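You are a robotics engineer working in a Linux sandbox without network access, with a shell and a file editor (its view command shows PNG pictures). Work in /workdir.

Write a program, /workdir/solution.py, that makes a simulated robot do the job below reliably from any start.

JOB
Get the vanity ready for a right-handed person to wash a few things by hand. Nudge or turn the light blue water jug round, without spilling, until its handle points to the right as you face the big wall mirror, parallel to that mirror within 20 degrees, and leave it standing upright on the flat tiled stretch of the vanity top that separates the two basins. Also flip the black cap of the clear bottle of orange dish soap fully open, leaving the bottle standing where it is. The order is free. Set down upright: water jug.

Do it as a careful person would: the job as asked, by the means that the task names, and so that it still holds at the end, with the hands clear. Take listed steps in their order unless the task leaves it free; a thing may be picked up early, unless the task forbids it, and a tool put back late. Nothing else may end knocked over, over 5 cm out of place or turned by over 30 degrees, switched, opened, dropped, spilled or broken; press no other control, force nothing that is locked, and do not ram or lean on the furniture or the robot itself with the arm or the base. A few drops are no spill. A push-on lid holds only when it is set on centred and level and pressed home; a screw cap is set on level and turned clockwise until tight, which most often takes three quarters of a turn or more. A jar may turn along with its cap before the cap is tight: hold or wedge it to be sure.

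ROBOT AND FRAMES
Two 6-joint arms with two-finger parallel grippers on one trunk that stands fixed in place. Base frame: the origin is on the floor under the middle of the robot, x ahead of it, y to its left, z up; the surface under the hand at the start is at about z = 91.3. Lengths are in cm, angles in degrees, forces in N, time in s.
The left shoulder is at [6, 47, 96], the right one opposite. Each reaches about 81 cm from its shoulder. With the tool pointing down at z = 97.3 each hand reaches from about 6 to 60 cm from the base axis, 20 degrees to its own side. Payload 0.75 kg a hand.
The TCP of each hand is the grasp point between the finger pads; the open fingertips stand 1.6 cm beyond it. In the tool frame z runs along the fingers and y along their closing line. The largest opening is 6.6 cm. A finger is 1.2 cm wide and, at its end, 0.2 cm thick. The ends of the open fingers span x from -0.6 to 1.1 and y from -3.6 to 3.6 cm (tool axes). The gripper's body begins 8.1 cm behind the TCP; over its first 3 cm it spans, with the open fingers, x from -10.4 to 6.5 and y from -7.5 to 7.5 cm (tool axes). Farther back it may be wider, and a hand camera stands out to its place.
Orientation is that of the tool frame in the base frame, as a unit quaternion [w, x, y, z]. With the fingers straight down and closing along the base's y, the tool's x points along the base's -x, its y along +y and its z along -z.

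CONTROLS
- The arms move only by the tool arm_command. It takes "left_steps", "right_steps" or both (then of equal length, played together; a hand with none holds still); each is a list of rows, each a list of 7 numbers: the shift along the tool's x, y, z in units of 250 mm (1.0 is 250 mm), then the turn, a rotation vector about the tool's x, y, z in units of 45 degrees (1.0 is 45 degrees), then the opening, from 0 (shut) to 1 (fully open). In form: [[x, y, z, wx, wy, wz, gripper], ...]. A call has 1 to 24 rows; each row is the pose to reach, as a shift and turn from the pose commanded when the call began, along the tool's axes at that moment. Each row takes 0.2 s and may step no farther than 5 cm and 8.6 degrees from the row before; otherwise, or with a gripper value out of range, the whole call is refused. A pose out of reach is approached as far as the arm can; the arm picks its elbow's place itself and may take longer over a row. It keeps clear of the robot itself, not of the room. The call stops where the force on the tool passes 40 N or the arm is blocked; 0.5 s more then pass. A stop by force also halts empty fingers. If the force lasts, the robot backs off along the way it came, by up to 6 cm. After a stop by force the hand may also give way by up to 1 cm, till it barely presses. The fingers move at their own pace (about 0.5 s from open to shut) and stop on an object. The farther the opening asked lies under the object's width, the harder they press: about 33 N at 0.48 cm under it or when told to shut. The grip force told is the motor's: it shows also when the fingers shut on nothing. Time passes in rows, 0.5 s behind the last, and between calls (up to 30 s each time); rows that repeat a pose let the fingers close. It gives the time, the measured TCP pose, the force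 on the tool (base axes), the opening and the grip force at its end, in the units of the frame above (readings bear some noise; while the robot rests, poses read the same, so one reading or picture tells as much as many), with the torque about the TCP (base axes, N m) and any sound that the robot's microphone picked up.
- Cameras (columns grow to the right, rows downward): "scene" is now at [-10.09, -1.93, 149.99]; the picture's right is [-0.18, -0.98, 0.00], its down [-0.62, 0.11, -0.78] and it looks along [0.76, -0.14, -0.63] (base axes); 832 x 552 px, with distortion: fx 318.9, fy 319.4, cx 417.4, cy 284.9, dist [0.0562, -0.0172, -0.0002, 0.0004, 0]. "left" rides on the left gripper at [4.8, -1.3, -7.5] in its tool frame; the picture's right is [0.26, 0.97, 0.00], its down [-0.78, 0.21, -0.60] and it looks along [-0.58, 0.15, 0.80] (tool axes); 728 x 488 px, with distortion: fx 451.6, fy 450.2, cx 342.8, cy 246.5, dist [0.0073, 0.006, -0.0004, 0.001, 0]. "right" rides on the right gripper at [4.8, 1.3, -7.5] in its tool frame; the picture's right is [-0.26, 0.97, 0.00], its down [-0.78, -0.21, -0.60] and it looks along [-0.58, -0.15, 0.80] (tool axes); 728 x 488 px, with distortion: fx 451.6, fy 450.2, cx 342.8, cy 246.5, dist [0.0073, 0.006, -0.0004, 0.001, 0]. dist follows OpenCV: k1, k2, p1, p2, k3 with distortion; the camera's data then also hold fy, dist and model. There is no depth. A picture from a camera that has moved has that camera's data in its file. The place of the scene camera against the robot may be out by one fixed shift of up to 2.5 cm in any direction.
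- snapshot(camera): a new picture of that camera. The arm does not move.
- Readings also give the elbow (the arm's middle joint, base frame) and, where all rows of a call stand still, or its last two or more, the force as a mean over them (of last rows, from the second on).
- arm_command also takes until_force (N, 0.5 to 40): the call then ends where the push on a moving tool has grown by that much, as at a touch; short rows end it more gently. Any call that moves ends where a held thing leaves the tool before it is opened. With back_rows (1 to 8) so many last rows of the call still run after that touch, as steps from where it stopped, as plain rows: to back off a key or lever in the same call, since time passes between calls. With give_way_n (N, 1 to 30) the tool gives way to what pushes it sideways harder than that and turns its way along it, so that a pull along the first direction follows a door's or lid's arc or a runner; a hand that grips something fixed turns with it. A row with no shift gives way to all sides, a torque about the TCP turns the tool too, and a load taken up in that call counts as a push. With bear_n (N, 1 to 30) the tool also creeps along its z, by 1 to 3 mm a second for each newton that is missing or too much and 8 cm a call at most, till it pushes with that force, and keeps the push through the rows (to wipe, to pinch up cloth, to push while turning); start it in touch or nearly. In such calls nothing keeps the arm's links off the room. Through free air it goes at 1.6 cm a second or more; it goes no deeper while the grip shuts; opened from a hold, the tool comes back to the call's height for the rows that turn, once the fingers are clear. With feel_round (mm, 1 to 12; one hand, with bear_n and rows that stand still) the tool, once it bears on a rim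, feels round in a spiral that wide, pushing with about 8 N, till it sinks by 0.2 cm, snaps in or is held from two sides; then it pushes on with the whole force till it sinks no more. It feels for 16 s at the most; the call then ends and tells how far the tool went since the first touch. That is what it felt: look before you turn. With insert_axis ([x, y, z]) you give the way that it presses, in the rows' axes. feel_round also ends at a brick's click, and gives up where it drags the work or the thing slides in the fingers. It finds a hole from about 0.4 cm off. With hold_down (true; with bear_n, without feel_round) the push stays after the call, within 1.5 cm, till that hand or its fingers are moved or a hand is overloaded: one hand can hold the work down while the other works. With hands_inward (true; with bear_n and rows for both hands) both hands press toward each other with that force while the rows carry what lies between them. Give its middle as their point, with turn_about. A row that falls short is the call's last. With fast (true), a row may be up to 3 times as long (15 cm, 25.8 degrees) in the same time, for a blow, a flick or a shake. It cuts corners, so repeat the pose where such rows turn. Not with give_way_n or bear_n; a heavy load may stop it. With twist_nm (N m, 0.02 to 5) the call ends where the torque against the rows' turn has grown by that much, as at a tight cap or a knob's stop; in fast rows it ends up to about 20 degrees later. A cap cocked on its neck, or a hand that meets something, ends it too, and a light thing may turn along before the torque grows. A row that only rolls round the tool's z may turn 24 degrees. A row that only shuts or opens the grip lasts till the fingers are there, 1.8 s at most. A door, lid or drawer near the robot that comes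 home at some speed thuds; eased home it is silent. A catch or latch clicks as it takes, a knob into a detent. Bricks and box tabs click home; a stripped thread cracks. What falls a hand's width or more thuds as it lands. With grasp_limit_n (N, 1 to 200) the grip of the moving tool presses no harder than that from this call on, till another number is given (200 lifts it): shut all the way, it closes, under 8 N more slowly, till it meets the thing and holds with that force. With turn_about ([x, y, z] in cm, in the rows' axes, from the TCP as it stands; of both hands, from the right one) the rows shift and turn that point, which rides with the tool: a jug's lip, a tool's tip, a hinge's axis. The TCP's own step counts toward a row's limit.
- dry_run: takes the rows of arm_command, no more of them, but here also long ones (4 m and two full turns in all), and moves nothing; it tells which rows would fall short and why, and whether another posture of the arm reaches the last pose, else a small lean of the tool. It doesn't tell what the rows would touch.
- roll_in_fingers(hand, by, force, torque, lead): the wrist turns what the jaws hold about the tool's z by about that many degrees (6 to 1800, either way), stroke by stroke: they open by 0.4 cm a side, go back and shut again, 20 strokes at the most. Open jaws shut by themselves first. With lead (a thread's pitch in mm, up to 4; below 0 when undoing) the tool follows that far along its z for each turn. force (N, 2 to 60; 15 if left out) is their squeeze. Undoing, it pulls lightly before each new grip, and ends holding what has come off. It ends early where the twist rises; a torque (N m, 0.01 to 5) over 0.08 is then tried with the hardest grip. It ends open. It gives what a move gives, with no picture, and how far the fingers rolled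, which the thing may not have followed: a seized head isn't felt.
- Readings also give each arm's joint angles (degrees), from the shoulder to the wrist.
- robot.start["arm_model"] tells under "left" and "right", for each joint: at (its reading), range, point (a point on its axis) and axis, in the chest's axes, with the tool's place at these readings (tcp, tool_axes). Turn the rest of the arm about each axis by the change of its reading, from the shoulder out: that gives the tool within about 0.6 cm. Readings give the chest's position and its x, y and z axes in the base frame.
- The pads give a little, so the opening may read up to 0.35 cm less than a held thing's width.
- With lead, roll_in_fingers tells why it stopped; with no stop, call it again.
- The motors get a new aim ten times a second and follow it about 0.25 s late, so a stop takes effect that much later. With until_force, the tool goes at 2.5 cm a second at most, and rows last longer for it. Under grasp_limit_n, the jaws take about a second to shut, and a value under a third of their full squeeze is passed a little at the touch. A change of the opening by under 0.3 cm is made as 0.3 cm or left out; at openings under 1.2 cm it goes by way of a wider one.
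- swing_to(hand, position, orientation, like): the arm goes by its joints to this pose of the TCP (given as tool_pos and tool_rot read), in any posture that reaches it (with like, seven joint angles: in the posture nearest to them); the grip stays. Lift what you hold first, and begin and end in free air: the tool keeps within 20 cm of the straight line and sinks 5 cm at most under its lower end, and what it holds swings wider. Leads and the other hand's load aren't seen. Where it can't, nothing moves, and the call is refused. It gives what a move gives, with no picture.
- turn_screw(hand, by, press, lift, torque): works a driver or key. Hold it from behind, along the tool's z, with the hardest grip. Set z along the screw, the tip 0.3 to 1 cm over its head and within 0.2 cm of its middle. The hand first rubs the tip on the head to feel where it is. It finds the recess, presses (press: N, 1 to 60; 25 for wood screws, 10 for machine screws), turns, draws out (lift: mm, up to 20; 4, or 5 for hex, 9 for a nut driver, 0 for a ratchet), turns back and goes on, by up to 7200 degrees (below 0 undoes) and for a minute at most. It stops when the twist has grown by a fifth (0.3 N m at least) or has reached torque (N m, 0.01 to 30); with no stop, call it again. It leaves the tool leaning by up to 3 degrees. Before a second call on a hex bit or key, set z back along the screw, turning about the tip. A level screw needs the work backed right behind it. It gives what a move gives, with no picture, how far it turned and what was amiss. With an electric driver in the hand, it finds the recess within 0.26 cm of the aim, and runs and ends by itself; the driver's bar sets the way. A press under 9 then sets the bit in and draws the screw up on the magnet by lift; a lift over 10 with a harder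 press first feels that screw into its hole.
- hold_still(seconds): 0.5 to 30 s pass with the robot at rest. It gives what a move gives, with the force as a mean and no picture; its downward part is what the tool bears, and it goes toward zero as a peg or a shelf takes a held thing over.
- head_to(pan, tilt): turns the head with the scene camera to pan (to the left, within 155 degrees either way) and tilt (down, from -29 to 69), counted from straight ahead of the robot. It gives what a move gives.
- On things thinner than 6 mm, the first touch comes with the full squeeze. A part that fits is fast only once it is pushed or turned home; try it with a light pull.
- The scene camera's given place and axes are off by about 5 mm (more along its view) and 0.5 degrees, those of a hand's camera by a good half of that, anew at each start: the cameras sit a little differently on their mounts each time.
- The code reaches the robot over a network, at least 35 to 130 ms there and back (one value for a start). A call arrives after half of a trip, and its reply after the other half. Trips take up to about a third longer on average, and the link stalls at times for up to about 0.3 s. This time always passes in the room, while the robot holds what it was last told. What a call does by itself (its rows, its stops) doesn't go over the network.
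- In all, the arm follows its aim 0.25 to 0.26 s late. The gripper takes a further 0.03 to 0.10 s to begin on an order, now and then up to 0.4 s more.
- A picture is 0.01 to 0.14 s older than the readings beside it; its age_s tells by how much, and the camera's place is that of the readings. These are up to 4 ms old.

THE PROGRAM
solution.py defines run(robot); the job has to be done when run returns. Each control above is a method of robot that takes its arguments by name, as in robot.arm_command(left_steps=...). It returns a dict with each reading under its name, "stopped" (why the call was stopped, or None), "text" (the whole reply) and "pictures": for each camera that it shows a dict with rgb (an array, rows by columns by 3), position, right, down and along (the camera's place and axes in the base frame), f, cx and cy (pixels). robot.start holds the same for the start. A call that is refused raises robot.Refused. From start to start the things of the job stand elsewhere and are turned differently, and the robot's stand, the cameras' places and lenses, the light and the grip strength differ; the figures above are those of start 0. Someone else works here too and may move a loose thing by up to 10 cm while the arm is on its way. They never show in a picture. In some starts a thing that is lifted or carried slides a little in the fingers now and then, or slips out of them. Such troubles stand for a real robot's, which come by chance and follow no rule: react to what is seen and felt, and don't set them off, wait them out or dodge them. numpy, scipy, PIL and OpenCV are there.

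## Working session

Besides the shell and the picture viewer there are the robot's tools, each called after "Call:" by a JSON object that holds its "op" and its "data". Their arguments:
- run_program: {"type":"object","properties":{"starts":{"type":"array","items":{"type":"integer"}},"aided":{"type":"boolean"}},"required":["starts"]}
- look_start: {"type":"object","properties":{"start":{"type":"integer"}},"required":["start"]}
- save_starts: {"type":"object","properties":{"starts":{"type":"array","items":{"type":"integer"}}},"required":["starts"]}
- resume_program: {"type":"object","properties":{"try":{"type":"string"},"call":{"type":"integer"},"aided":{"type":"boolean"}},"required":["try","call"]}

Start 0 reads:
time_s: 0.0
left_tool_pos: [30.04, 47.05, 115.84]
left_tool_rot: [-0.003, 0.001, 1.0, 0.0]
left_wrist_force: [-1.8, -0.2, -0.2]
left_torque: [-0.03, 0.04, -0.01]
left_grip_width: 6.61
left_grasp_force: 0.0
left_joint angles: [-0.1, -19.3, 0.0, 90.8, 0.0, 108.8, -0.2]
left_elbow: [1.7, 47.01, 126.3]
right_tool_pos: [30.02, -46.98, 115.85]
right_tool_rot: [-0.003, 0.0, 1.0, 0.001]
right_wrist_force: [0.8, 0.7, 0.1]
right_torque: [0.03, -0.05, 0.01]
right_grip_width: 6.61
right_grasp_force: 0.1
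right_joint angles: [0.0, -19.3, 0.0, 90.7, 0.1, 108.9, 0.0]
right_elbow: [1.69, -47.0, 126.29]
chest position: [-0.0, 0.01, 96.0]
chest axes: [[1.0, 0.0, 0.0], [0.0, 1.0, 0.0], [0.0, 0.0, 1.0]]
head pan, tilt: [-10.3, 39.0]
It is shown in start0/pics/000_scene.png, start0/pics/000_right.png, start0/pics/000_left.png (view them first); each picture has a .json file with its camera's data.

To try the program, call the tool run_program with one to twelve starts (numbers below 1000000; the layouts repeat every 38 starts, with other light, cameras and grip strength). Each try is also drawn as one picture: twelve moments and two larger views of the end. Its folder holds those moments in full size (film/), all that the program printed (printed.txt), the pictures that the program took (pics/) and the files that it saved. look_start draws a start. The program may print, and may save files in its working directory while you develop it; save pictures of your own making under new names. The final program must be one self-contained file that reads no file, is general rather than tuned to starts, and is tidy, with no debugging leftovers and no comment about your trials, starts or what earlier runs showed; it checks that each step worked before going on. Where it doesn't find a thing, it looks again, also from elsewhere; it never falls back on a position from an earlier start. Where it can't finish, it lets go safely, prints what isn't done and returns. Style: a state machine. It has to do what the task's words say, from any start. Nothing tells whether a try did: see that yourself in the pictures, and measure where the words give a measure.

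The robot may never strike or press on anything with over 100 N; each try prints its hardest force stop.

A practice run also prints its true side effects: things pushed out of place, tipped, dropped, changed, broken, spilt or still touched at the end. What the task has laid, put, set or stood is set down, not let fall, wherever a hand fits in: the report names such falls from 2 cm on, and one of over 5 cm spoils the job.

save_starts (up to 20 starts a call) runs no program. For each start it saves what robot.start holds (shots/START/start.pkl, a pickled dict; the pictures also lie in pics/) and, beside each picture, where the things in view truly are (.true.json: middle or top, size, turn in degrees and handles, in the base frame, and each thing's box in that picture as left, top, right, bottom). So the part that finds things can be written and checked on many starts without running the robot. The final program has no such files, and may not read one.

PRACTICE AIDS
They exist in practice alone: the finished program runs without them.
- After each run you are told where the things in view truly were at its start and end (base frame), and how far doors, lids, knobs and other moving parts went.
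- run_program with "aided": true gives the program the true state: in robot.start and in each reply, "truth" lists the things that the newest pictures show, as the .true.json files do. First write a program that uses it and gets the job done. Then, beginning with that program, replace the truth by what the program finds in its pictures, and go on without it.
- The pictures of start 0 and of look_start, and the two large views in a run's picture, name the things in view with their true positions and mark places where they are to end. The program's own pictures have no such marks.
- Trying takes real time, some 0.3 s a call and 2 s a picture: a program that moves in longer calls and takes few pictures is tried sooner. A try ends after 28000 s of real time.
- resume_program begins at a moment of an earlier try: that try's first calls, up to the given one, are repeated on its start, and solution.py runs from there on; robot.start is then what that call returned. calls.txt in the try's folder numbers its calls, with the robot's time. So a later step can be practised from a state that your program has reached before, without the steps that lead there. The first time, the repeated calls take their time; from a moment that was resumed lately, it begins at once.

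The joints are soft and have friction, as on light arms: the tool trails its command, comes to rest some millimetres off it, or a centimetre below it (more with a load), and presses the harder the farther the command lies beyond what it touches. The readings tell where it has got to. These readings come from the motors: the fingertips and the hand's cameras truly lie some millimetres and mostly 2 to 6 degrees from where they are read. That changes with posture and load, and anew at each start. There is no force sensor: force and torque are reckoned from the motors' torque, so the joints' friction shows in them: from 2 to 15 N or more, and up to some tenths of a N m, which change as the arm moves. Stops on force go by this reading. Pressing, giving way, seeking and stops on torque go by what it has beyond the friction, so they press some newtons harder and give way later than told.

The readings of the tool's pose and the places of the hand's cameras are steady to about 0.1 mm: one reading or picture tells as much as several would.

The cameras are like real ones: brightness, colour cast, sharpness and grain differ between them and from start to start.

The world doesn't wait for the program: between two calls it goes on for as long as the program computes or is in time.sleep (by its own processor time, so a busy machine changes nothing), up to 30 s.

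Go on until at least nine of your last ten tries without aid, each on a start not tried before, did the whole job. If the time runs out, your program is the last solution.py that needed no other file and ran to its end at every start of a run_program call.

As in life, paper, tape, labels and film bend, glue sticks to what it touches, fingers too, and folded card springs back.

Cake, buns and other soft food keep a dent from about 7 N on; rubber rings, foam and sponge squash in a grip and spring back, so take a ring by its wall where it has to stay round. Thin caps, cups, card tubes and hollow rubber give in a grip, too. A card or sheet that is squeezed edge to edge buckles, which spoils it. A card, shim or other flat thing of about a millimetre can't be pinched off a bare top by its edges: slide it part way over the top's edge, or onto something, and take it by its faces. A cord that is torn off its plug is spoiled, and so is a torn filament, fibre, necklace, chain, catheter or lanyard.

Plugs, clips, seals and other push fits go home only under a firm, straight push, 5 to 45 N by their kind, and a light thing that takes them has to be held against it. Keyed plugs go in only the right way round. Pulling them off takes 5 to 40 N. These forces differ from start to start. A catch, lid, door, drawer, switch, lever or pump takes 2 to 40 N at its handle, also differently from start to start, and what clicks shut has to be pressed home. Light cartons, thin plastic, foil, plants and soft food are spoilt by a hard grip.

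```bash
cd /workdir; ls -laR . | head -50; cat start0/pics/*.json; nproc; free -g; python3 -c "import cv2, scipy, numpy; print(cv2.__version__, scipy.__version__, numpy.__version__)"; pip list 2>/dev/null
```

```text
.:
total 16
drwxr-xr-x  4 agent agent 4096 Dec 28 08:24 .
drwxr-xr-x 22 root  root  4096 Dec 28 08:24 ..
drwxr-xr-x  2 agent agent 4096 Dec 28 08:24 pics
drwxr-xr-x  3 agent agent 4096 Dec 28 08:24 start0

./pics:
total 8
drwxr-xr-x 2 agent agent 4096 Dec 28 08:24 .
drwxr-xr-x 4 agent agent 4096 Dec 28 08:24 ..

./start0:
total 12
drwxr-xr-x 3 agent agent 4096 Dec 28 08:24 .
drwxr-xr-x 4 agent agent 4096 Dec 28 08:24 ..
drwxr-xr-x 2 agent agent 4096 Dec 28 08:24 pics

./start0/pics:
total 1500
drwxr-xr-x 2 agent agent   4096 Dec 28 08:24 .
drwxr-xr-x 3 agent agent   4096 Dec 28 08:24 ..
-rw-r--r-- 1 agent agent    270 Jan  1  1970 000_left.json
-rw-r--r-- 1 agent agent 474423 Jan  1  1970 000_left.png
-rw-r--r-- 1 agent agent    271 Jan  1  1970 000_right.json
-rw-r--r-- 1 agent agent 434213 Jan  1  1970 000_right.png
-rw-r--r-- 1 agent agent    275 Jan  1  1970 000_scene.json
-rw-r--r-- 1 agent agent 600805 Jan  1  1970 000_scene.png
{"position": [25.18, 45.77, 123.26], "right": [-0.2559, 0.9667, 0.0015], "down": [0.779, 0.2053, 0.5924], "along": [0.5723, 0.1528, -0.8057], "f": 451.6, "cx": 342.8, "cy": 246.5, "fy": 450.2, "dist": [0.0073, 0.006, -0.0004, 0.001, 0], "model": "radial", "age_s": 0.04}{"position": [25.34, -45.72, 123.42], "right": [0.2552, 0.9668, -0.0001], "down": [0.78, -0.2057, 0.591], "along": [0.5714, -0.151, -0.8067], "f": 451.6, "cx": 342.8, "cy": 246.5, "fy": 450.2, "dist": [0.0073, 0.006, -0.0004, 0.001, 0], "model": "radial", "age_s": 0.022}{"position": [-10.09, -1.93, 149.99], "right": [-0.179, -0.9838, 0.0], "down": [-0.6188, 0.1126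, -0.7774], "along": [0.7648, -0.1392, -0.629], "f": 318.9, "cx": 417.4, "cy": 284.9, "fy": 319.4, "dist": [0.0562, -0.0172, -0.0002, 0.0004, 0], "model": "radial", "age_s": 0.038}2
               total        used        free      shared  buff/cache   available
Mem:               3           0           3           0           0           3
Swap:              0           0           0
4.12.0 1.16.1 2.3.5
```

View /workdir/start0/pics/000_scene.png

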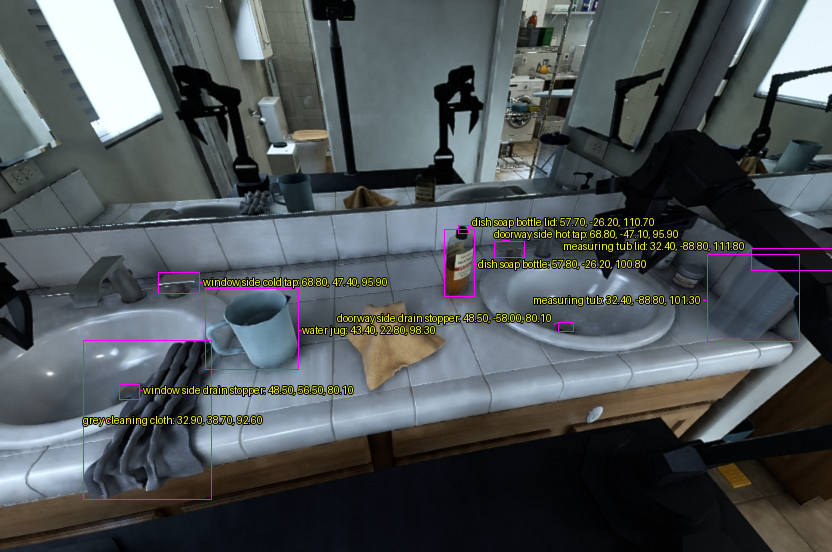

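View /workdir/start0/pics/000_right.png

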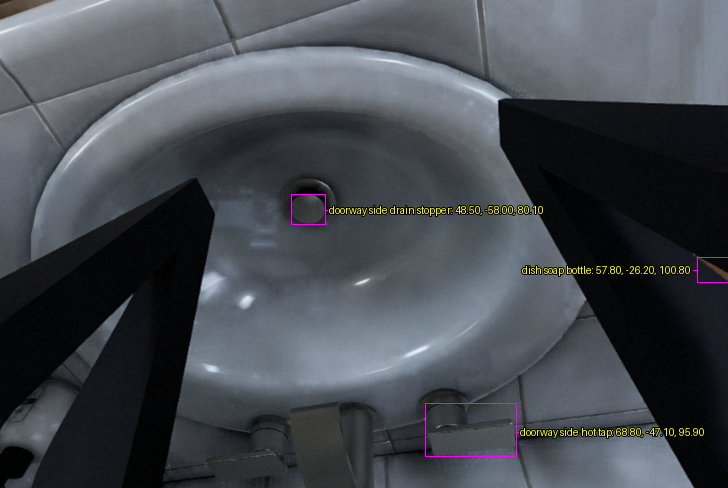

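View /workdir/start0/pics/000_left.png

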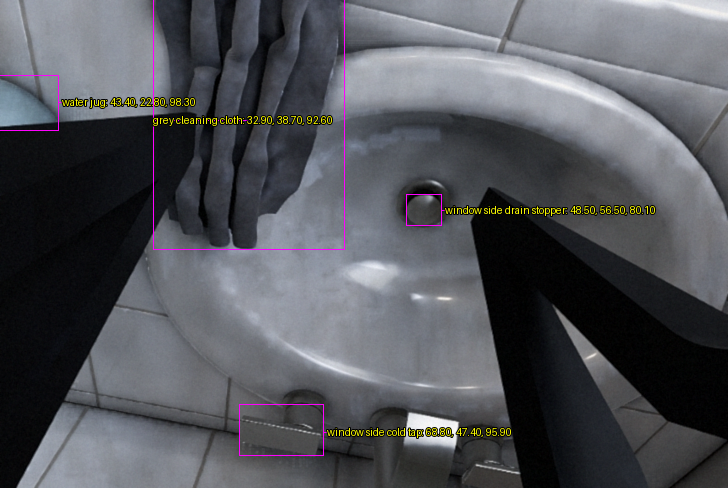

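Call:
{"op": "save_starts", "data": {"starts": [0,1,2,3,4,5,6,7,8,9,10,11,12,13,14,15,16,17,18,19]}}

```text
shots/0: start.pkl, pics/000_scene.true.json, pics/000_right.true.json, pics/000_left.true.json
shots/1: start.pkl, pics/000_scene.true.json, pics/000_right.true.json, pics/000_left.true.json
shots/2: start.pkl, pics/000_scene.true.json, pics/000_right.true.json, pics/000_left.true.json
shots/3: start.pkl, pics/000_scene.true.json, pics/000_right.true.json, pics/000_left.true.json
shots/4: start.pkl, pics/000_scene.true.json, pics/000_right.true.json, pics/000_left.true.json
shots/5: start.pkl, pics/000_scene.true.json, pics/000_right.true.json, pics/000_left.true.json
shots/6: start.pkl, pics/000_scene.true.json, pics/000_right.true.json, pics/000_left.true.json
shots/7: start.pkl, pics/000_scene.true.json, pics/000_right.true.json, pics/000_left.true.json
shots/8: start.pkl, pics/000_scene.true.json, pics/000_right.true.json, pics/000_left.true.json
shots/9: start.pkl, pics/000_scene.true.json, pics/000_right.true.json, pics/000_left.true.json
shots/10: start.pkl, pics/000_scene.true.json, pics/000_right.true.json, pics/000_left.true.json
shots/11: start.pkl, pics/000_scene.true.json, pics/000_right.true.json, pics/000_left.true.json
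shots/12: start.pkl, pics/000_scene.true.json, pics/000_right.true.json, pics/000_left.true.json
shots/13: start.pkl, pics/000_scene.true.json, pics/000_right.true.json, pics/000_left.true.json
shots/14: start.pkl, pics/000_scene.true.json, pics/000_right.true.json, pics/000_left.true.json
shots/15: start.pkl, pics/000_scene.true.json, pics/000_right.true.json, pics/000_left.true.json
shots/16: start.pkl, pics/000_scene.true.json, pics/000_right.true.json, pics/000_left.true.json
shots/17: start.pkl, pics/000_scene.true.json, pics/000_right.true.json, pics/000_left.true.json
shots/18: start.pkl, pics/000_scene.true.json, pics/000_right.true.json, pics/000_left.true.json
shots/19: start.pkl, pics/000_scene.true.json, pics/000_right.true.json, pics/000_left.true.json
```

Call:
{"op": "save_starts", "data": {"starts": [20,21,22,23,24,25,26,27,28,29,30,31,32,33,34,35,36,37]}}

```text
shots/20: start.pkl, pics/000_scene.true.json, pics/000_right.true.json, pics/000_left.true.json
shots/21: start.pkl, pics/000_scene.true.json, pics/000_right.true.json, pics/000_left.true.json
shots/22: start.pkl, pics/000_scene.true.json, pics/000_right.true.json, pics/000_left.true.json
shots/23: start.pkl, pics/000_scene.true.json, pics/000_right.true.json, pics/000_left.true.json
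shots/24: start.pkl, pics/000_scene.true.json, pics/000_right.true.json, pics/000_left.true.json
shots/25: start.pkl, pics/000_scene.true.json, pics/000_right.true.json, pics/000_left.true.json
shots/26: start.pkl, pics/000_scene.true.json, pics/000_right.true.json, pics/000_left.true.json
shots/27: start.pkl, pics/000_scene.true.json, pics/000_right.true.json, pics/000_left.true.json
shots/28: start.pkl, pics/000_scene.true.json, pics/000_right.true.json, pics/000_left.true.json
shots/29: start.pkl, pics/000_scene.true.json, pics/000_right.true.json, pics/000_left.true.json
shots/30: start.pkl, pics/000_scene.true.json, pics/000_right.true.json, pics/000_left.true.json
shots/31: start.pkl, pics/000_scene.true.json, pics/000_right.true.json, pics/000_left.true.json
shots/32: start.pkl, pics/000_scene.true.json, pics/000_right.true.json, pics/000_left.true.json
shots/33: start.pkl, pics/000_scene.true.json, pics/000_right.true.json, pics/000_left.true.json
shots/34: start.pkl, pics/000_scene.true.json, pics/000_right.true.json, pics/000_left.true.json
shots/35: start.pkl, pics/000_scene.true.json, pics/000_right.true.json, pics/000_left.true.json
shots/36: start.pkl, pics/000_scene.true.json, pics/000_right.true.json, pics/000_left.true.json
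shots/37: start.pkl, pics/000_scene.true.json, pics/000_right.true.json, pics/000_left.true.json
```

```bash
cd /workdir; ls shots/0 shots/0/pics; cat shots/0/pics/000_scene.true.json; python3 -c "
import pickle
d=pickle.load(open('shots/0/start.pkl','rb'))
for k,v in d.items():
    if k=='pictures':
        for c,p in v.items(): print(c,{a:(b if a!='rgb' else b.shape) for a,b in p.items()})
    else: print(k,':',v)
"
```

```text
shots/0:
pics
start.pkl

shots/0/pics:
000_left.json
000_left.png
000_left.true.json
000_right.json
000_right.png
000_right.true.json
000_scene.json
000_scene.png
000_scene.true.json
{"time_s": 0.0, "things": [{"name": "water jug", "centre": [43.4, 22.8, 98.3], "size": [15.9, 10.8, 14.1], "yaw": 104.0, "tilt": 0, "foot_top_z": [91.3, 105.4], "box": [205, 288, 298, 369]}, {"name": "dish soap bottle lid", "centre": [57.7, -26.2, 110.7], "handles": [[56.6, -26.9, 110.9]], "moves": "turns", "axis": [-0.47, 0.88, 0.0], "pivot": [58.9, -25.6, 110.4], "now": -0.0, "shut_open": [0.0, 150.0], "box": [458, 225, 468, 233]}, {"name": "grey cleaning cloth", "centre": [32.9, 38.7, 92.6], "corners": [[21.3, 46.4, 87.4], [22.6, 30.2, 87.7], [47.0, 33.9, 93.3], [46.7, 41.8, 89.5]], "top_z": 95.2, "own_corners": [[22.5, 30.3, 86.7], [47.0, 33.9, 93.3], [46.7, 41.8, 89.5], [21.3, 46.4, 87.4]], "lies_open": 0.36, "box": [83, 340, 211, 499]}, {"name": "dish soap bottle", "centre": [57.8, -26.2, 100.8], "size": [7.4, 4.8, 19.0], "yaw": -62.0, "tilt": 0, "foot_top_z": [91.3, 110.3], "box": [444, 229, 474, 296]}, {"name": "window side drain stopper", "centre": [48.5, 56.5, 80.1], "moves": "slides", "axis": [0.0, 0.0, -1.0], "now": 0.0, "shut_open": [0.0, 0.8], "box": [119, 384, 139, 399]}, {"name": "doorway side drain stopper", "centre": [48.5, -58.0, 80.1], "moves":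 "slides", "axis": [0.0, 0.0, -1.0], "now": 0.0, "shut_open": [0.0, 0.8], "box": [558, 322, 573, 331]}, {"name": "measuring tub lid", "centre": [32.4, -88.8, 111.8], "size": [12.2, 12.2, 3.5], "yaw": -60.0, "tilt": 0, "foot_top_z": [110.0, 113.5], "box": [751, 248, 832, 270]}, {"name": "doorway side hot tap", "centre": [68.8, -47.1, 95.9], "handles": [[68.8, -43.5, 96.9]], "moves": "turns", "axis": [0.0, 0.0, 1.0], "pivot": [68.8, -48.0, 95.5], "now": 0.0, "shut_open": [0.0, 80.0], "box": [494, 241, 524, 257]}, {"name": "window side cold tap", "centre": [68.8, 47.4, 95.9], "handles": [[68.8, 43.8, 96.9]], "moves": "turns", "axis": [0.0, 0.0, -1.0], "pivot": [68.8, 48.3, 95.5], "now": 0.0, "shut_open": [0.0, 80.0], "box": [158, 272, 199, 293]}, {"name": "measuring tub", "centre": [32.4, -88.8, 101.3], "size": [11.4, 10.8, 20.0], "yaw": -60.0, "tilt": 0, "foot_top_z": [91.3, 111.3], "box": [707, 254, 799, 341]}]}stopped : None
text : time_s: 0.0
left_tool_pos: [30.04, 47.05, 115.84]
left_tool_rot: [-0.003, 0.001, 1.0, 0.0]
left_wrist_force: [-1.8, -0.2, -0.2]
left_torque: [-0.03, 0.04, -0.01]
left_grip_width: 6.61
left_grasp_force: 0.0
left_joint angles: [-0.1, -19.3, 0.0, 90.8, 0.0, 108.8, -0.2]
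left_elbow: [1.7, 47.01, 126.3]
right_tool_pos: [30.02, -46.98, 115.85]
right_tool_rot: [-0.003, 0.0, 1.0, 0.001]
right_wrist_force: [0.8, 0.7, 0.1]
right_torque: [0.03, -0.05, 0.01]
right_grip_width: 6.61
right_grasp_force: 0.1
right_joint angles: [0.0, -19.3, 0.0, 90.7, 0.1, 108.9, 0.0]
right_elbow: [1.69, -47.0, 126.29]
chest position: [-0.0, 0.01, 96.0]
chest axes: [[1.0, 0.0, 0.0], [0.0, 1.0, 0.0], [0.0, 0.0, 1.0]]
head pan, tilt: [-10.3, 39.0]
time_s : 0.0
left_tool_pos : [30.04, 47.05, 115.84]
left_tool_rot : [-0.003, 0.001, 1.0, 0.0]
left_wrist_force : [-1.8, -0.2, -0.2]
left_torque : [-0.03, 0.04, -0.01]
left_grip_width : 6.61
left_grasp_force : 0.0
left_joint angles : [-0.1, -19.3, 0.0, 90.8, 0.0, 108.8, -0.2]
left_elbow : [1.7, 47.01, 126.3]
right_tool_pos : [30.02, -46.98, 115.85]
right_tool_rot : [-0.003, 0.0, 1.0, 0.001]
right_wrist_force : [0.8, 0.7, 0.1]
right_torque : [0.03, -0.05, 0.01]
right_grip_width : 6.61
right_grasp_force : 0.1
right_joint angles : [0.0, -19.3, 0.0, 90.7, 0.1, 108.9, 0.0]
right_elbow : [1.69, -47.0, 126.29]
chest position : [-0.0, 0.01, 96.0]
chest axes : [[1.0, 0.0, 0.0], [0.0, 1.0, 0.0], [0.0, 0.0, 1.0]]
head pan, tilt : [-10.3, 39.0]
scene {'position': array([-10.09,  -1.93, 149.99]), 'right': array([-0.179 , -0.9838,  0.    ]), 'down': array([-0.6188,  0.1126, -0.7774]), 'along': array([ 0.7648, -0.1392, -0.629 ]), 'f': 318.9, 'cx': 417.4, 'cy': 284.9, 'fy': 319.4, 'dist': array([ 0.0562, -0.0172, -0.0002,  0.0004,  0.    ]), 'model': 'radial', 'age_s': 0.038, 'rgb': (552, 832, 3)}
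right {'position': array([ 25.34, -45.72, 123.42]), 'right': array([ 2.552e-01,  9.668e-01, -1.000e-04]), 'down': array([ 0.78  , -0.2057,  0.591 ]), 'along': array([ 0.5714, -0.151 , -0.8067]), 'f': 451.6, 'cx': 342.8, 'cy': 246.5, 'fy': 450.2, 'dist': array([ 0.0073,  0.006 , -0.0004,  0.001 ,  0.    ]), 'model': 'radial', 'age_s': 0.022, 'rgb': (488, 728, 3)}
left {'position': array([ 25.18,  45.77, 123.26]), 'right': array([-0.2559,  0.9667,  0.0015]), 'down': array([0.779 , 0.2053, 0.5924]), 'along': array([ 0.5723,  0.1528, -0.8057]), 'f': 451.6, 'cx': 342.8, 'cy': 246.5, 'fy': 450.2, 'dist': array([ 0.0073,  0.006 , -0.0004,  0.001 ,  0.    ]), 'model': 'radial', 'age_s': 0.04, 'rgb': (488, 728, 3)}
arm_model : {'left': {'at': [-0.1, -19.33, 0.0, 90.8, 0.05, 108.84, -0.2], 'range': [[-175.0, 175.0], [-104.0, 70.0], [0.0, 0.0], [2.0, 178.0], [-175.0, 175.0], [-105.0, 126.0], [-175.0, 175.0]], 'point': [[6.0, 47.0, -4.8], [6.0, 47.0, 0.0], [6.0, 47.0, 0.0], [1.69, 46.99, 30.28], [20.65, 47.03, 36.64], [30.13, 47.04, 39.81], [30.08, 47.03, 29.34]], 'axis': [[0.0, 0.0, -1.0], [-0.0017, 1.0, 0.0], [0.0, 0.0, 0.0], [-0.0017, 1.0, 0.0], [-0.9481, -0.0016, -0.3178], [-0.0015, 1.0, -0.0008], [0.0055, 0.0008, 1.0]], 'slides': [False, False, False, False, False, False, False], 'tcp': [30.03, 47.03, 19.84], 'tool_axes': [[-1.0, 0.0012, 0.0047], [0.0012, 1.0, -0.0008], [-0.0047, -0.0008, -1.0]]}, 'right': {'at': [0.01, -19.26, 0.0, 90.72, 0.06, 108.94, -0.01], 'range': [[-175.0, 175.0], [-104.0, 70.0], [0.0, 0.0], [2.0, 178.0], [-175.0, 175.0], [-105.0, 126.0], [-175.0, 175.0]], 'point': [[6.0, -47.0, -4.81], [6.0, -47.0, 0.0], [6.0, -47.0, 0.0], [1.72, -47.0, 30.28], [20.69, -47.0, 36.65], [30.17, -47.0, 39.83], [30.09, -46.98, 29.35]], 'axis': [[0.0, 0.0, 1.0], [-0.0002, 1.0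, 0.0], [0.0, 0.0, 0.0], [-0.0002, 1.0, 0.0], [0.9481, 0.0002, 0.3181], [-0.0006, 1.0, 0.0011], [-0.0068, 0.0011, -1.0]], 'slides': [False, False, False, False, False, False, False], 'tcp': [30.04, -46.97, 19.85], 'tool_axes': [[-1.0, 0.0001, 0.0061], [0.0001, 1.0, 0.0011], [-0.0061, 0.0011, -1.0]]}}
```

```bash
cd /workdir; python3 -c "
import json,pickle
import numpy as np
for s in range(38):
    d=pickle.load(open(f'shots/{s}/start.pkl','rb'))
    T={}
    for c in ['scene','left','right']:
        for t in json.load(open(f'shots/{s}/pics/000_{c}.true.json'))['things']: T[t['name']]=t
    j=T.get('water jug');b=T.get('dish soap bottle');l=T.get('dish soap bottle lid')
    print(s,'jug',j and (j['centre'],j['size'],j['yaw']),'bot',b and (b['centre'],b['size'],b['yaw']),'lid',l and (l['centre'],l['handles'],l['pivot'],l['now']), d['head pan, tilt'])
for s in range(38):
    d=pickle.load(open(f'shots/{s}/start.pkl','rb'))
    T={}
    for c in ['scene','left','right']:
        for t in json.load(open(f'shots/{s}/pics/000_{c}.true.json'))['things']: T[t['name']]=t
    print(s,d['left_tool_pos'],d['right_tool_pos'],d['pictures']['scene']['position'],d['pictures']['scene']['f'],[(k,v['centre']) for k,v in T.items() if k not in ('water jug','dish soap bottle','dish soap bottle lid')])
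"
```

```text
0 jug ([43.4, 22.8, 98.3], [15.9, 10.8, 14.1], 104.0) bot ([57.8, -26.2, 100.8], [7.4, 4.8, 19.0], -62.0) lid ([57.7, -26.2, 110.7], [[56.6, -26.9, 110.9]], [58.9, -25.6, 110.4], -0.0) [-10.3, 39.0]
1 jug ([47.8, 15.9, 98.3], [15.9, 10.8, 14.1], -160.0) bot ([62.8, -31.2, 100.8], [7.4, 4.8, 19.0], -62.0) lid ([62.7, -31.2, 110.7], [[61.6, -31.9, 110.9]], [63.9, -30.6, 110.4], -0.0) [-15.5, 37.1]
2 jug ([40.0, 10.9, 98.3], [15.9, 10.8, 14.1], 171.0) bot ([57.8, -31.2, 100.8], [7.4, 4.8, 19.0], -62.0) lid ([57.7, -31.2, 110.7], [[56.6, -31.9, 110.9]], [58.9, -30.6, 110.4], -0.0) [6.1, 41.9]
3 jug ([32.4, 16.3, 98.4], [15.9, 10.8, 14.1], -13.0) bot ([57.8, -26.2, 100.8], [7.4, 4.8, 19.0], -62.0) lid ([57.7, -26.2, 110.7], [[56.6, -26.9, 110.9]], [58.9, -25.6, 110.4], -0.0) [6.2, 42.5]
4 jug ([32.3, 19.6, 98.3], [15.9, 10.8, 14.1], -138.0) bot ([57.8, -31.2, 100.8], [7.4, 4.8, 19.0], -62.0) lid ([57.7, -31.2, 110.7], [[56.6, -31.9, 110.9]], [58.9, -30.6, 110.4], -0.0) [-3.4, 40.4]
5 jug ([31.5, 19.7, 98.4], [15.9, 10.8, 14.1], 62.0) bot ([57.8, -26.2, 100.8], [7.4, 4.8, 19.0], -62.0) lid ([57.7, -26.2, 110.7], [[56.6, -26.9, 110.9]], [58.9, -25.6, 110.4], -0.0) [11.8, 44.6]
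6 jug ([46.6, 17.8, 98.3], [15.9, 10.8, 14.1], 116.0) bot ([57.8, -31.2, 100.8], [7.4, 4.8, 19.0], -62.0) lid ([57.7, -31.2, 110.7], [[56.6, -31.9, 110.9]], [58.9, -30.6, 110.4], -0.0) [-0.2, 35.9]
7 jug ([43.3, 17.8, 98.3], [15.9, 10.8, 14.1], -145.0) bot ([57.8, -26.2, 100.8], [7.4, 4.8, 19.0], -62.0) lid ([57.7, -26.2, 110.7], [[56.6, -26.9, 110.9]], [58.9, -25.6, 110.4], -0.0) [9.7, 40.5]
8 jug ([34.9, 9.7, 98.3], [15.9, 10.8, 14.1], -25.0) bot ([57.8, -31.2, 100.8], [7.4, 4.8, 19.0], -62.0) lid ([57.7, -31.2, 110.7], [[56.6, -31.9, 110.9]], [58.9, -30.6, 110.4], -0.0) [-1.7, 43.5]
9 jug ([36.9, 17.6, 98.3], [15.9, 10.8, 14.1], -36.0) bot ([57.8, -31.2, 100.8], [7.4, 4.8, 19.0], -62.0) lid ([57.7, -31.2, 110.7], [[56.6, -31.9, 110.9]], [58.9, -30.6, 110.4], -0.0) [-10.7, 34.3]
10 jug ([49.9, 24.5, 98.3], [15.9, 10.8, 14.1], 145.0) bot ([57.8, -26.2, 100.8], [7.4, 4.8, 19.0], -62.0) lid ([57.7, -26.2, 110.7], [[56.6, -26.9, 110.9]], [58.9, -25.6, 110.4], -0.0) [11.0, 43.3]
11 jug ([38.6, 8.9, 98.3], [15.9, 10.8, 14.1], 19.0) bot ([62.8, -31.2, 100.8], [7.4, 4.8, 19.0], -62.0) lid ([62.7, -31.2, 110.7], [[61.6, -31.9, 110.9]], [63.9, -30.6, 110.4], -0.0) [-5.0, 42.5]
12 jug ([45.0, 15.3, 98.3], [15.9, 10.8, 14.1], 19.0) bot ([62.8, -26.2, 100.8], [7.4, 4.8, 19.0], -62.0) lid ([62.7, -26.2, 110.7], [[61.6, -26.9, 110.9]], [63.9, -25.6, 110.4], -0.0) [-9.9, 36.8]
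13 jug ([51.8, 24.2, 98.3], [15.9, 10.8, 14.1], -4.0) bot ([57.8, -26.2, 100.8], [7.4, 4.8, 19.0], -62.0) lid ([57.7, -26.2, 110.7], [[56.6, -26.9, 110.9]], [58.9, -25.6, 110.4], -0.0) [6.1, 41.1]
14 jug ([36.3, 10.1, 98.3], [15.9, 10.8, 14.1], 135.0) bot ([62.8, -36.2, 100.8], [7.4, 4.8, 19.0], -62.0) lid ([62.7, -36.2, 110.7], [[61.6, -36.9, 110.9]], [63.9, -35.6, 110.4], -0.0) [-5.6, 38.0]
15 jug ([49.0, 11.6, 98.3], [15.9, 10.8, 14.1], -49.0) bot ([57.8, -31.2, 100.8], [7.4, 4.8, 19.0], -62.0) lid ([57.7, -31.2, 110.7], [[56.6, -31.9, 110.9]], [58.9, -30.6, 110.4], -0.0) [-3.2, 50.6]
16 jug ([52.2, 19.4, 98.3], [15.9, 10.8, 14.1], 89.0) bot ([57.8, -31.2, 100.8], [7.4, 4.8, 19.0], -62.0) lid ([57.7, -31.2, 110.7], [[56.6, -31.9, 110.9]], [58.9, -30.6, 110.4], -0.0) [-14.3, 36.9]
17 jug ([40.5, 12.9, 98.3], [15.9, 10.8, 14.1], -22.0) bot ([57.8, -26.2, 100.8], [7.4, 4.8, 19.0], -62.0) lid ([57.7, -26.2, 110.7], [[56.6, -26.9, 110.9]], [58.9, -25.6, 110.4], -0.0) [4.8, 37.3]
18 jug ([33.4, 8.9, 98.4], [15.9, 10.8, 14.1], 25.0) bot ([57.8, -31.2, 100.8], [7.4, 4.8, 19.0], -62.0) lid ([57.7, -31.2, 110.7], [[56.6, -31.9, 110.9]], [58.9, -30.6, 110.4], -0.0) [-10.0, 48.4]
19 jug ([52.6, 18.1, 98.3], [15.9, 10.8, 14.1], -138.0) bot ([62.8, -31.2, 100.8], [7.4, 4.8, 19.0], -62.0) lid ([62.7, -31.2, 110.7], [[61.6, -31.9, 110.9]], [63.9, -30.6, 110.4], -0.0) [6.2, 40.3]
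20 jug ([35.4, 13.4, 98.3], [15.9, 10.8, 14.1], 85.0) bot ([57.8, -31.2, 100.8], [7.4, 4.8, 19.0], -62.0) lid ([57.7, -31.2, 110.7], [[56.6, -31.9, 110.9]], [58.9, -30.6, 110.4], -0.0) [-2.2, 46.9]
21 jug ([48.9, 15.2, 98.3], [15.9, 10.8, 14.1], 129.0) bot ([62.8, -26.2, 100.8], [7.4, 4.8, 19.0], -62.0) lid ([62.7, -26.2, 110.7], [[61.6, -26.9, 110.9]], [63.9, -25.6, 110.4], -0.0) [-10.4, 38.2]
22 jug ([41.7, 16.7, 98.3], [15.9, 10.8, 14.1], 92.0) bot ([62.8, -31.2, 100.8], [7.4, 4.8, 19.0], -62.0) lid ([62.7, -31.2, 110.7], [[61.6, -31.9, 110.9]], [63.9, -30.6, 110.4], -0.0) [-10.2, 34.7]
23 jug ([35.2, 21.4, 98.3], [15.9, 10.8, 14.1], -22.0) bot ([57.8, -21.2, 100.8], [7.4, 4.8, 19.0], -62.0) lid ([57.7, -21.2, 110.7], [[56.6, -21.9, 110.9]], [58.9, -20.6, 110.4], -0.0) [10.5, 48.5]
24 jug ([31.1, 10.6, 98.4], [15.9, 10.8, 14.1], 11.0) bot ([57.8, -36.2, 100.8], [7.4, 4.8, 19.0], -62.0) lid ([57.7, -36.2, 110.7], [[56.6, -36.9, 110.9]], [58.9, -35.6, 110.4], -0.0) [-4.7, 47.4]
25 jug ([33.7, 13.1, 98.3], [15.9, 10.8, 14.1], -130.0) bot ([57.8, -31.2, 100.8], [7.4, 4.8, 19.0], -62.0) lid ([57.7, -31.2, 110.7], [[56.6, -31.9, 110.9]], [58.9, -30.6, 110.4], -0.0) [4.4, 46.3]
26 jug ([45.1, 11.1, 98.3], [15.9, 10.8, 14.1], 87.0) bot ([62.8, -31.2, 100.8], [7.4, 4.8, 19.0], -62.0) lid ([62.7, -31.2, 110.7], [[61.6, -31.9, 110.9]], [63.9, -30.6, 110.4], -0.0) [-7.8, 42.0]
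27 jug ([51.9, 14.9, 98.3], [15.9, 10.8, 14.1], 57.0) bot ([57.8, -31.2, 100.8], [7.4, 4.8, 19.0], -62.0) lid ([57.7, -31.2, 110.7], [[56.6, -31.9, 110.9]], [58.9, -30.6, 110.4], -0.0) [-7.4, 47.7]
28 jug ([46.4, 20.6, 98.3], [15.9, 10.8, 14.1], -176.0) bot ([57.8, -21.2, 100.8], [7.4, 4.8, 19.0], -62.0) lid ([57.7, -21.2, 110.7], [[56.6, -21.9, 110.9]], [58.9, -20.6, 110.4], -0.0) [-5.8, 48.7]
29 jug ([35.1, 23.8, 98.3], [15.9, 10.8, 14.1], 29.0) bot ([57.8, -26.2, 100.8], [7.4, 4.8, 19.0], -62.0) lid ([57.7, -26.2, 110.7], [[56.6, -26.9, 110.9]], [58.9, -25.6, 110.4], -0.0) [8.6, 49.7]
30 jug ([52.3, 16.8, 98.3], [15.9, 10.8, 14.1], 135.0) bot ([57.8, -26.2, 100.8], [7.4, 4.8, 19.0], -62.0) lid ([57.7, -26.2, 110.7], [[56.6, -26.9, 110.9]], [58.9, -25.6, 110.4], -0.0) [8.2, 39.5]
31 jug ([49.3, 12.4, 98.3], [15.9, 10.8, 14.1], 170.0) bot ([57.8, -31.2, 100.8], [7.4, 4.8, 19.0], -62.0) lid ([57.7, -31.2, 110.7], [[56.6, -31.9, 110.9]], [58.9, -30.6, 110.4], -0.0) [-5.8, 41.2]
32 jug ([51.2, 11.0, 98.3], [15.9, 10.8, 14.1], 126.0) bot ([57.8, -31.2, 100.8], [7.4, 4.8, 19.0], -62.0) lid ([57.7, -31.2, 110.7], [[56.6, -31.9, 110.9]], [58.9, -30.6, 110.4], -0.0) [0.5, 37.2]
33 jug ([47.8, 7.5, 98.3], [15.9, 10.8, 14.1], -5.0) bot ([57.8, -31.2, 100.8], [7.4, 4.8, 19.0], -62.0) lid ([57.7, -31.2, 110.7], [[56.6, -31.9, 110.9]], [58.9, -30.6, 110.4], -0.0) [-16.3, 40.4]
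34 jug ([39.4, 18.7, 98.3], [15.9, 10.8, 14.1], -34.0) bot ([57.8, -31.2, 100.8], [7.4, 4.8, 19.0], -62.0) lid ([57.7, -31.2, 110.7], [[56.6, -31.9, 110.9]], [58.9, -30.6, 110.4], -0.0) [-5.5, 33.2]
35 jug ([54.4, 16.2, 98.3], [15.9, 10.8, 14.1], 2.0) bot ([57.8, -36.2, 100.8], [7.4, 4.8, 19.0], -62.0) lid ([57.7, -36.2, 110.7], [[56.6, -36.9, 110.9]], [58.9, -35.6, 110.4], -0.0) [-7.5, 38.7]
36 jug ([49.5, 17.9, 98.3], [15.9, 10.8, 14.1], 163.0) bot ([57.8, -31.2, 100.8], [7.4, 4.8, 19.0], -62.0) lid ([57.7, -31.2, 110.7], [[56.6, -31.9, 110.9]], [58.9, -30.6, 110.4], -0.0) [-2.7, 39.1]
37 jug ([57.8, 24.0, 98.3], [15.9, 10.8, 14.1], 76.0) bot ([62.8, -26.2, 100.8], [7.4, 4.8, 19.0], -62.0) lid ([62.7, -26.2, 110.7], [[61.6, -26.9, 110.9]], [63.9, -25.6, 110.4], -0.0) [-3.8, 42.4]
0 [30.04, 47.05, 115.84] [30.02, -46.98, 115.85] [-10.09  -1.93 149.99] 318.9 [('grey cleaning cloth', [32.9, 38.7, 92.6]), ('window side drain stopper', [48.5, 56.5, 80.1]), ('doorway side drain stopper', [48.5, -58.0, 80.1]), ('measuring tub lid', [32.4, -88.8, 111.8]), ('doorway side hot tap', [68.8, -47.1, 95.9]), ('window side cold tap', [68.8, 47.4, 95.9]), ('measuring tub', [32.4, -88.8, 101.3])]
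1 [30.01, 46.97, 115.86] [30.06, -46.98, 115.79] [-10.14  -2.93 150.34] 355.7 [('grey cleaning cloth', [37.9, 33.7, 92.6]), ('window side drain stopper', [53.5, 51.5, 80.1])]
2 [30.02, 46.98, 115.79] [30.05, -47.03, 115.82] [-10.26   1.11 149.45] 373.3 [('grey cleaning cloth', [32.9, 33.7, 92.6]), ('window side drain stopper', [48.5, 51.5, 80.1]), ('doorway side drain stopper', [48.5, -63.0, 80.1]), ('window side cold tap', [68.8, 42.4, 95.9]), ('doorway side hot tap', [68.8, -52.1, 95.9]), ('orange cleaning cloth', [42.7, -10.1, 94.5])]
3 [30.03, 47.0, 115.76] [30.03, -46.97, 115.85] [-10.33   1.12 149.34] 355.4 [('grey cleaning cloth', [32.9, 38.7, 92.6]), ('window side drain stopper', [48.5, 56.5, 80.1]), ('doorway side drain stopper', [48.5, -58.0, 80.1]), ('doorway side hot tap', [68.8, -47.1, 95.9]), ('window side cold tap', [68.8, 47.4, 95.9])]
4 [30.04, 47.01, 115.82] [30.02, -47.02, 115.79] [-10.07  -0.63 149.71] 383.4 [('grey cleaning cloth', [32.9, 33.7, 92.6]), ('window side drain stopper', [48.5, 51.5, 80.1]), ('doorway side drain stopper', [48.5, -63.0, 80.1]), ('window side cold tap', [68.8, 42.4, 95.9]), ('doorway side hot tap', [68.8, -52.1, 95.9]), ('orange cleaning cloth', [42.7, -10.1, 94.5])]
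5 [30.05, 47.01, 115.81] [30.04, -47.06, 115.78] [-10.71   2.09 148.96] 396.1 [('grey cleaning cloth', [32.9, 38.7, 92.6]), ('window side drain stopper', [48.5, 56.5, 80.1]), ('doorway side drain stopper', [48.5, -58.0, 80.1]), ('window side cold tap', [68.8, 47.4, 95.9]), ('doorway side hot tap', [68.8, -47.1, 95.9])]
6 [30.03, 47.04, 115.75] [30.02, -47.07, 115.85] [-9.6300e+00 -4.0000e-02  1.5058e+02] 311.4 [('grey cleaning cloth', [32.9, 33.7, 92.6]), ('window side drain stopper', [48.5, 51.5, 80.1]), ('doorway side drain stopper', [48.5, -63.0, 80.1]), ('window side cold tap', [68.8, 42.4, 95.9]), ('doorway side hot tap', [68.8, -52.1, 95.9]), ('orange cleaning cloth', [42.7, -10.1, 94.5])]
7 [30.07, 47.02, 115.8] [30.04, -47.02, 115.86] [-10.22   1.79 149.69] 350.6 [('grey cleaning cloth', [32.9, 38.7, 92.6]), ('window side drain stopper', [48.5, 56.5, 80.1]), ('doorway side drain stopper', [48.5, -58.0, 80.1]), ('doorway side hot tap', [68.8, -47.1, 95.9]), ('window side cold tap', [68.8, 47.4, 95.9])]
8 [30.05, 46.97, 115.8] [30.04, -46.99, 115.85] [-10.39  -0.32 149.16] 375.0 [('grey cleaning cloth', [32.9, 33.7, 92.6]), ('window side drain stopper', [48.5, 51.5, 80.1]), ('doorway side drain stopper', [48.5, -63.0, 80.1]), ('window side cold tap', [68.8, 42.4, 95.9]), ('doorway side hot tap', [68.8, -52.1, 95.9]), ('orange cleaning cloth', [42.7, -10.1, 94.5])]
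9 [30.03, 46.98, 115.76] [30.03, -47.06, 115.84] [ -9.7   -2.08 150.89] 345.4 [('grey cleaning cloth', [32.9, 33.7, 92.6]), ('window side drain stopper', [48.5, 51.5, 80.1]), ('doorway side drain stopper', [48.5, -63.0, 80.1]), ('window side cold tap', [68.8, 42.4, 95.9]), ('doorway side hot tap', [68.8, -52.1, 95.9]), ('orange cleaning cloth', [42.7, -10.1, 94.5])]
10 [30.03, 47.01, 115.8] [30.05, -46.99, 115.81] [-10.55   1.98 149.18] 363.4 [('grey cleaning cloth', [32.9, 38.7, 92.6]), ('window side drain stopper', [48.5, 56.5, 80.1]), ('doorway side drain stopper', [48.5, -58.0, 80.1]), ('doorway side hot tap', [68.8, -47.1, 95.9]), ('window side cold tap', [68.8, 47.4, 95.9])]
11 [30.01, 46.99, 115.84] [30.06, -47.01, 115.81] [-10.31  -0.91 149.34] 369.2 [('grey cleaning cloth', [37.9, 33.7, 92.6]), ('window side drain stopper', [53.5, 51.5, 80.1])]
12 [30.06, 46.99, 115.79] [30.05, -47.04, 115.8] [ -9.88  -1.9  150.41] 394.1 [('grey cleaning cloth', [37.9, 38.7, 92.6]), ('measuring tub lid', [37.4, -88.8, 111.8]), ('window side drain stopper', [53.5, 56.5, 80.1]), ('doorway side drain stopper', [53.5, -58.0, 80.1]), ('measuring tub', [37.4, -88.8, 101.3])]
13 [30.03, 46.99, 115.8] [30.01, -46.94, 115.81] [-10.19   1.13 149.59] 413.4 [('grey cleaning cloth', [32.9, 38.7, 92.6]), ('window side drain stopper', [48.5, 56.5, 80.1]), ('doorway side drain stopper', [48.5, -58.0, 80.1]), ('window side cold tap', [68.8, 47.4, 95.9]), ('doorway side hot tap', [68.8, -47.1, 95.9])]
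14 [30.0, 47.03, 115.86] [30.05, -47.03, 115.78] [ -9.87  -1.06 150.18] 388.3 [('grey cleaning cloth', [37.9, 28.7, 92.6]), ('orange cleaning cloth', [47.7, -15.1, 94.5]), ('window side drain stopper', [53.5, 46.5, 80.1])]
15 [30.06, 47.0, 115.78] [29.3, -29.93, 123.66] [-11.26  -0.53 147.92] 331.5 [('grey cleaning cloth', [32.9, 33.7, 92.6]), ('orange cleaning cloth', [42.7, -10.1, 94.5]), ('window side drain stopper', [48.5, 51.5, 80.1]), ('window side cold tap', [68.8, 42.4, 95.9])]
16 [30.08, 47.04, 115.81] [30.05, -47.06, 115.81] [-10.06  -2.72 150.38] 314.3 [('grey cleaning cloth', [32.9, 33.7, 92.6]), ('window side drain stopper', [48.5, 51.5, 80.1]), ('doorway side drain stopper', [48.5, -63.0, 80.1]), ('window side cold tap', [68.8, 42.4, 95.9]), ('doorway side hot tap', [68.8, -52.1, 95.9]), ('orange cleaning cloth', [42.7, -10.1, 94.5])]
17 [30.01, 46.97, 115.76] [30.02, -47.0, 115.8] [ -9.79   0.91 150.32] 401.2 [('grey cleaning cloth', [32.9, 38.7, 92.6]), ('window side drain stopper', [48.5, 56.5, 80.1]), ('doorway side drain stopper', [48.5, -58.0, 80.1]), ('doorway side hot tap', [68.8, -47.1, 95.9]), ('window side cold tap', [68.8, 47.4, 95.9])]
18 [30.07, 46.99, 115.78] [30.04, -46.97, 115.82] [-11.1   -1.69 148.3 ] 386.6 [('grey cleaning cloth', [32.9, 33.7, 92.6]), ('window side drain stopper', [48.5, 51.5, 80.1]), ('doorway side drain stopper', [48.5, -63.0, 80.1]), ('window side cold tap', [68.8, 42.4, 95.9]), ('doorway side hot tap', [68.8, -52.1, 95.9]), ('orange cleaning cloth', [42.7, -10.1, 94.5])]
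19 [30.03, 47.03, 115.87] [30.1, -47.06, 115.78] [-10.11   1.16 149.74] 374.5 [('grey cleaning cloth', [37.9, 33.7, 92.6]), ('window side drain stopper', [53.5, 51.5, 80.1])]
20 [30.03, 47.06, 115.81] [30.06, -47.02, 115.83] [-10.78  -0.38 148.55] 316.3 [('grey cleaning cloth', [32.9, 33.7, 92.6]), ('window side drain stopper', [48.5, 51.5, 80.1]), ('doorway side drain stopper', [48.5, -63.0, 80.1]), ('window side cold tap', [68.8, 42.4, 95.9]), ('doorway side hot tap', [68.8, -52.1, 95.9]), ('orange cleaning cloth', [42.7, -10.1, 94.5])]
21 [30.01, 47.04, 115.76] [30.05, -46.97, 115.83] [-10.02  -1.97 150.13] 342.2 [('grey cleaning cloth', [37.9, 38.7, 92.6]), ('measuring tub lid', [37.4, -88.8, 111.8]), ('window side drain stopper', [53.5, 56.5, 80.1]), ('doorway side drain stopper', [53.5, -58.0, 80.1])]
22 [30.07, 46.96, 115.79] [30.07, -46.95, 115.79] [ -9.71  -1.96 150.81] 386.2 [('grey cleaning cloth', [37.9, 33.7, 92.6]), ('window side drain stopper', [53.5, 51.5, 80.1])]
23 [30.06, 46.98, 115.81] [30.06, -46.97, 115.82] [-11.15   1.78 148.27] 368.6 [('grey cleaning cloth', [32.9, 43.7, 92.6]), ('measuring tub', [32.4, -83.8, 101.3]), ('doorway side drain stopper', [48.5, -53.0, 80.1]), ('window side drain stopper', [48.5, 61.5, 80.1]), ('window side cold tap', [68.8, 52.4, 95.9]), ('doorway side hot tap', [68.8, -42.1, 95.9])]
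24 [30.05, 47.0, 115.8] [30.05, -47.0, 115.83] [-10.88  -0.8  148.46] 397.9 [('grey cleaning cloth', [32.9, 28.7, 92.6]), ('window side drain stopper', [48.5, 46.5, 80.1]), ('orange cleaning cloth', [42.7, -15.1, 94.5]), ('window side cold tap', [68.8, 37.4, 95.9]), ('doorway side hot tap', [68.8, -57.1, 95.9])]
25 [30.01, 46.97, 115.83] [30.06, -47.01, 115.8] [-10.73   0.76 148.67] 386.5 [('grey cleaning cloth', [32.9, 33.7, 92.6]), ('window side drain stopper', [48.5, 51.5, 80.1]), ('doorway side drain stopper', [48.5, -63.0, 80.1]), ('window side cold tap', [68.8, 42.4, 95.9]), ('doorway side hot tap', [68.8, -52.1, 95.9]), ('orange cleaning cloth', [42.7, -10.1, 94.5])]
26 [30.01, 46.97, 115.82] [30.05, -46.95, 115.8] [-10.31  -1.43 149.43] 383.9 [('grey cleaning cloth', [37.9, 33.7, 92.6]), ('window side drain stopper', [53.5, 51.5, 80.1])]
27 [30.01, 46.97, 115.79] [30.04, -47.05, 115.82] [-10.95  -1.26 148.42] 368.9 [('grey cleaning cloth', [32.9, 33.7, 92.6]), ('window side drain stopper', [48.5, 51.5, 80.1]), ('doorway side drain stopper', [48.5, -63.0, 80.1]), ('window side cold tap', [68.8, 42.4, 95.9]), ('doorway side hot tap', [68.8, -52.1, 95.9]), ('orange cleaning cloth', [42.7, -10.1, 94.5])]
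28 [30.02, 46.97, 115.8] [30.06, -47.04, 115.86] [-11.05  -0.98 148.25] 350.3 [('grey cleaning cloth', [32.9, 43.7, 92.6]), ('measuring tub lid', [32.4, -83.8, 111.8]), ('measuring tub', [32.4, -83.8, 101.3]), ('doorway side drain stopper', [48.5, -53.0, 80.1]), ('window side drain stopper', [48.5, 61.5, 80.1]), ('doorway side hot tap', [68.8, -42.1, 95.9]), ('window side cold tap', [68.8, 52.4, 95.9])]
29 [30.0, 47.02, 115.8] [30.03, -46.99, 115.85] [-11.24   1.43 148.07] 382.9 [('grey cleaning cloth', [32.9, 38.7, 92.6]), ('window side drain stopper', [48.5, 56.5, 80.1]), ('doorway side drain stopper', [48.5, -58.0, 80.1]), ('window side cold tap', [68.8, 47.4, 95.9]), ('doorway side hot tap', [68.8, -47.1, 95.9])]
30 [30.07, 47.04, 115.79] [30.03, -47.0, 115.83] [-10.07   1.54 149.89] 357.8 [('grey cleaning cloth', [32.9, 38.7, 92.6]), ('window side drain stopper', [48.5, 56.5, 80.1]), ('doorway side drain stopper', [48.5, -58.0, 80.1]), ('doorway side hot tap', [68.8, -47.1, 95.9]), ('window side cold tap', [68.8, 47.4, 95.9])]
31 [30.02, 47.01, 115.82] [30.06, -46.99, 115.87] [-10.19  -1.07 149.58] 408.3 [('grey cleaning cloth', [32.9, 33.7, 92.6]), ('window side drain stopper', [48.5, 51.5, 80.1]), ('doorway side drain stopper', [48.5, -63.0, 80.1]), ('doorway side hot tap', [68.8, -52.1, 95.9]), ('window side cold tap', [68.8, 42.4, 95.9]), ('orange cleaning cloth', [42.7, -10.1, 94.5])]
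32 [30.05, 46.99, 115.8] [30.05, -47.02, 115.81] [-9.7500e+00  9.0000e-02  1.5031e+02] 345.4 [('grey cleaning cloth', [32.9, 33.7, 92.6]), ('window side drain stopper', [48.5, 51.5, 80.1]), ('doorway side drain stopper', [48.5, -63.0, 80.1]), ('window side cold tap', [68.8, 42.4, 95.9]), ('doorway side hot tap', [68.8, -52.1, 95.9]), ('orange cleaning cloth', [42.7, -10.1, 94.5])]
33 [30.0, 47.05, 115.79] [30.06, -46.99, 115.81] [-10.48  -2.99 149.72] 422.0 [('grey cleaning cloth', [32.9, 33.7, 92.6]), ('window side drain stopper', [48.5, 51.5, 80.1]), ('doorway side drain stopper', [48.5, -63.0, 80.1]), ('window side cold tap', [68.8, 42.4, 95.9]), ('doorway side hot tap', [68.8, -52.1, 95.9]), ('orange cleaning cloth', [42.7, -10.1, 94.5])]
34 [30.05, 46.97, 115.76] [30.04, -47.03, 115.84] [ -9.46  -1.09 151.09] 314.2 [('grey cleaning cloth', [32.9, 33.7, 92.6]), ('window side drain stopper', [48.5, 51.5, 80.1]), ('doorway side drain stopper', [48.5, -63.0, 80.1]), ('window side cold tap', [68.8, 42.4, 95.9]), ('doorway side hot tap', [68.8, -52.1, 95.9]), ('orange cleaning cloth', [42.7, -10.1, 94.5])]
35 [30.04, 46.97, 115.8] [30.06, -47.05, 115.79] [ -9.98  -1.41 150.03] 406.2 [('grey cleaning cloth', [32.9, 28.7, 92.6]), ('orange cleaning cloth', [42.7, -15.1, 94.5]), ('window side drain stopper', [48.5, 46.5, 80.1]), ('window side cold tap', [68.8, 37.4, 95.9]), ('doorway side hot tap', [68.8, -57.1, 95.9])]
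36 [30.03, 47.0, 115.83] [30.07, -46.95, 115.8] [ -9.93  -0.51 149.97] 414.3 [('grey cleaning cloth', [32.9, 33.7, 92.6]), ('window side drain stopper', [48.5, 51.5, 80.1]), ('doorway side drain stopper', [48.5, -63.0, 80.1]), ('window side cold tap', [68.8, 42.4, 95.9]), ('doorway side hot tap', [68.8, -52.1, 95.9]), ('orange cleaning cloth', [42.7, -10.1, 94.5])]
37 [30.02, 47.04, 115.82] [30.07, -47.02, 115.85] [-10.27  -0.69 149.36] 433.4 [('grey cleaning cloth', [37.9, 38.7, 92.6]), ('window side drain stopper', [53.5, 56.5, 80.1]), ('doorway side drain stopper', [53.5, -58.0, 80.1])]
```

```bash
cd /workdir; mkdir -p view; python3 -c "
from PIL import Image, ImageDraw
for g in range(4):
    W=Image.new('RGB',(3*660,4*330))
    for i,s in enumerate(range(g*12,min(38,g*12+12))):
        im=Image.open(f'shots/{s}/pics/000_scene.png').crop((40,140,800,520)).resize((660,330))
        ImageDraw.Draw(im).text((5,5),str(s),fill='red')
        W.paste(im,((i%3)*660,(i//3)*330))
    W.save(f'view/sheet{g}.png')
"
```

```text
(no output)
```

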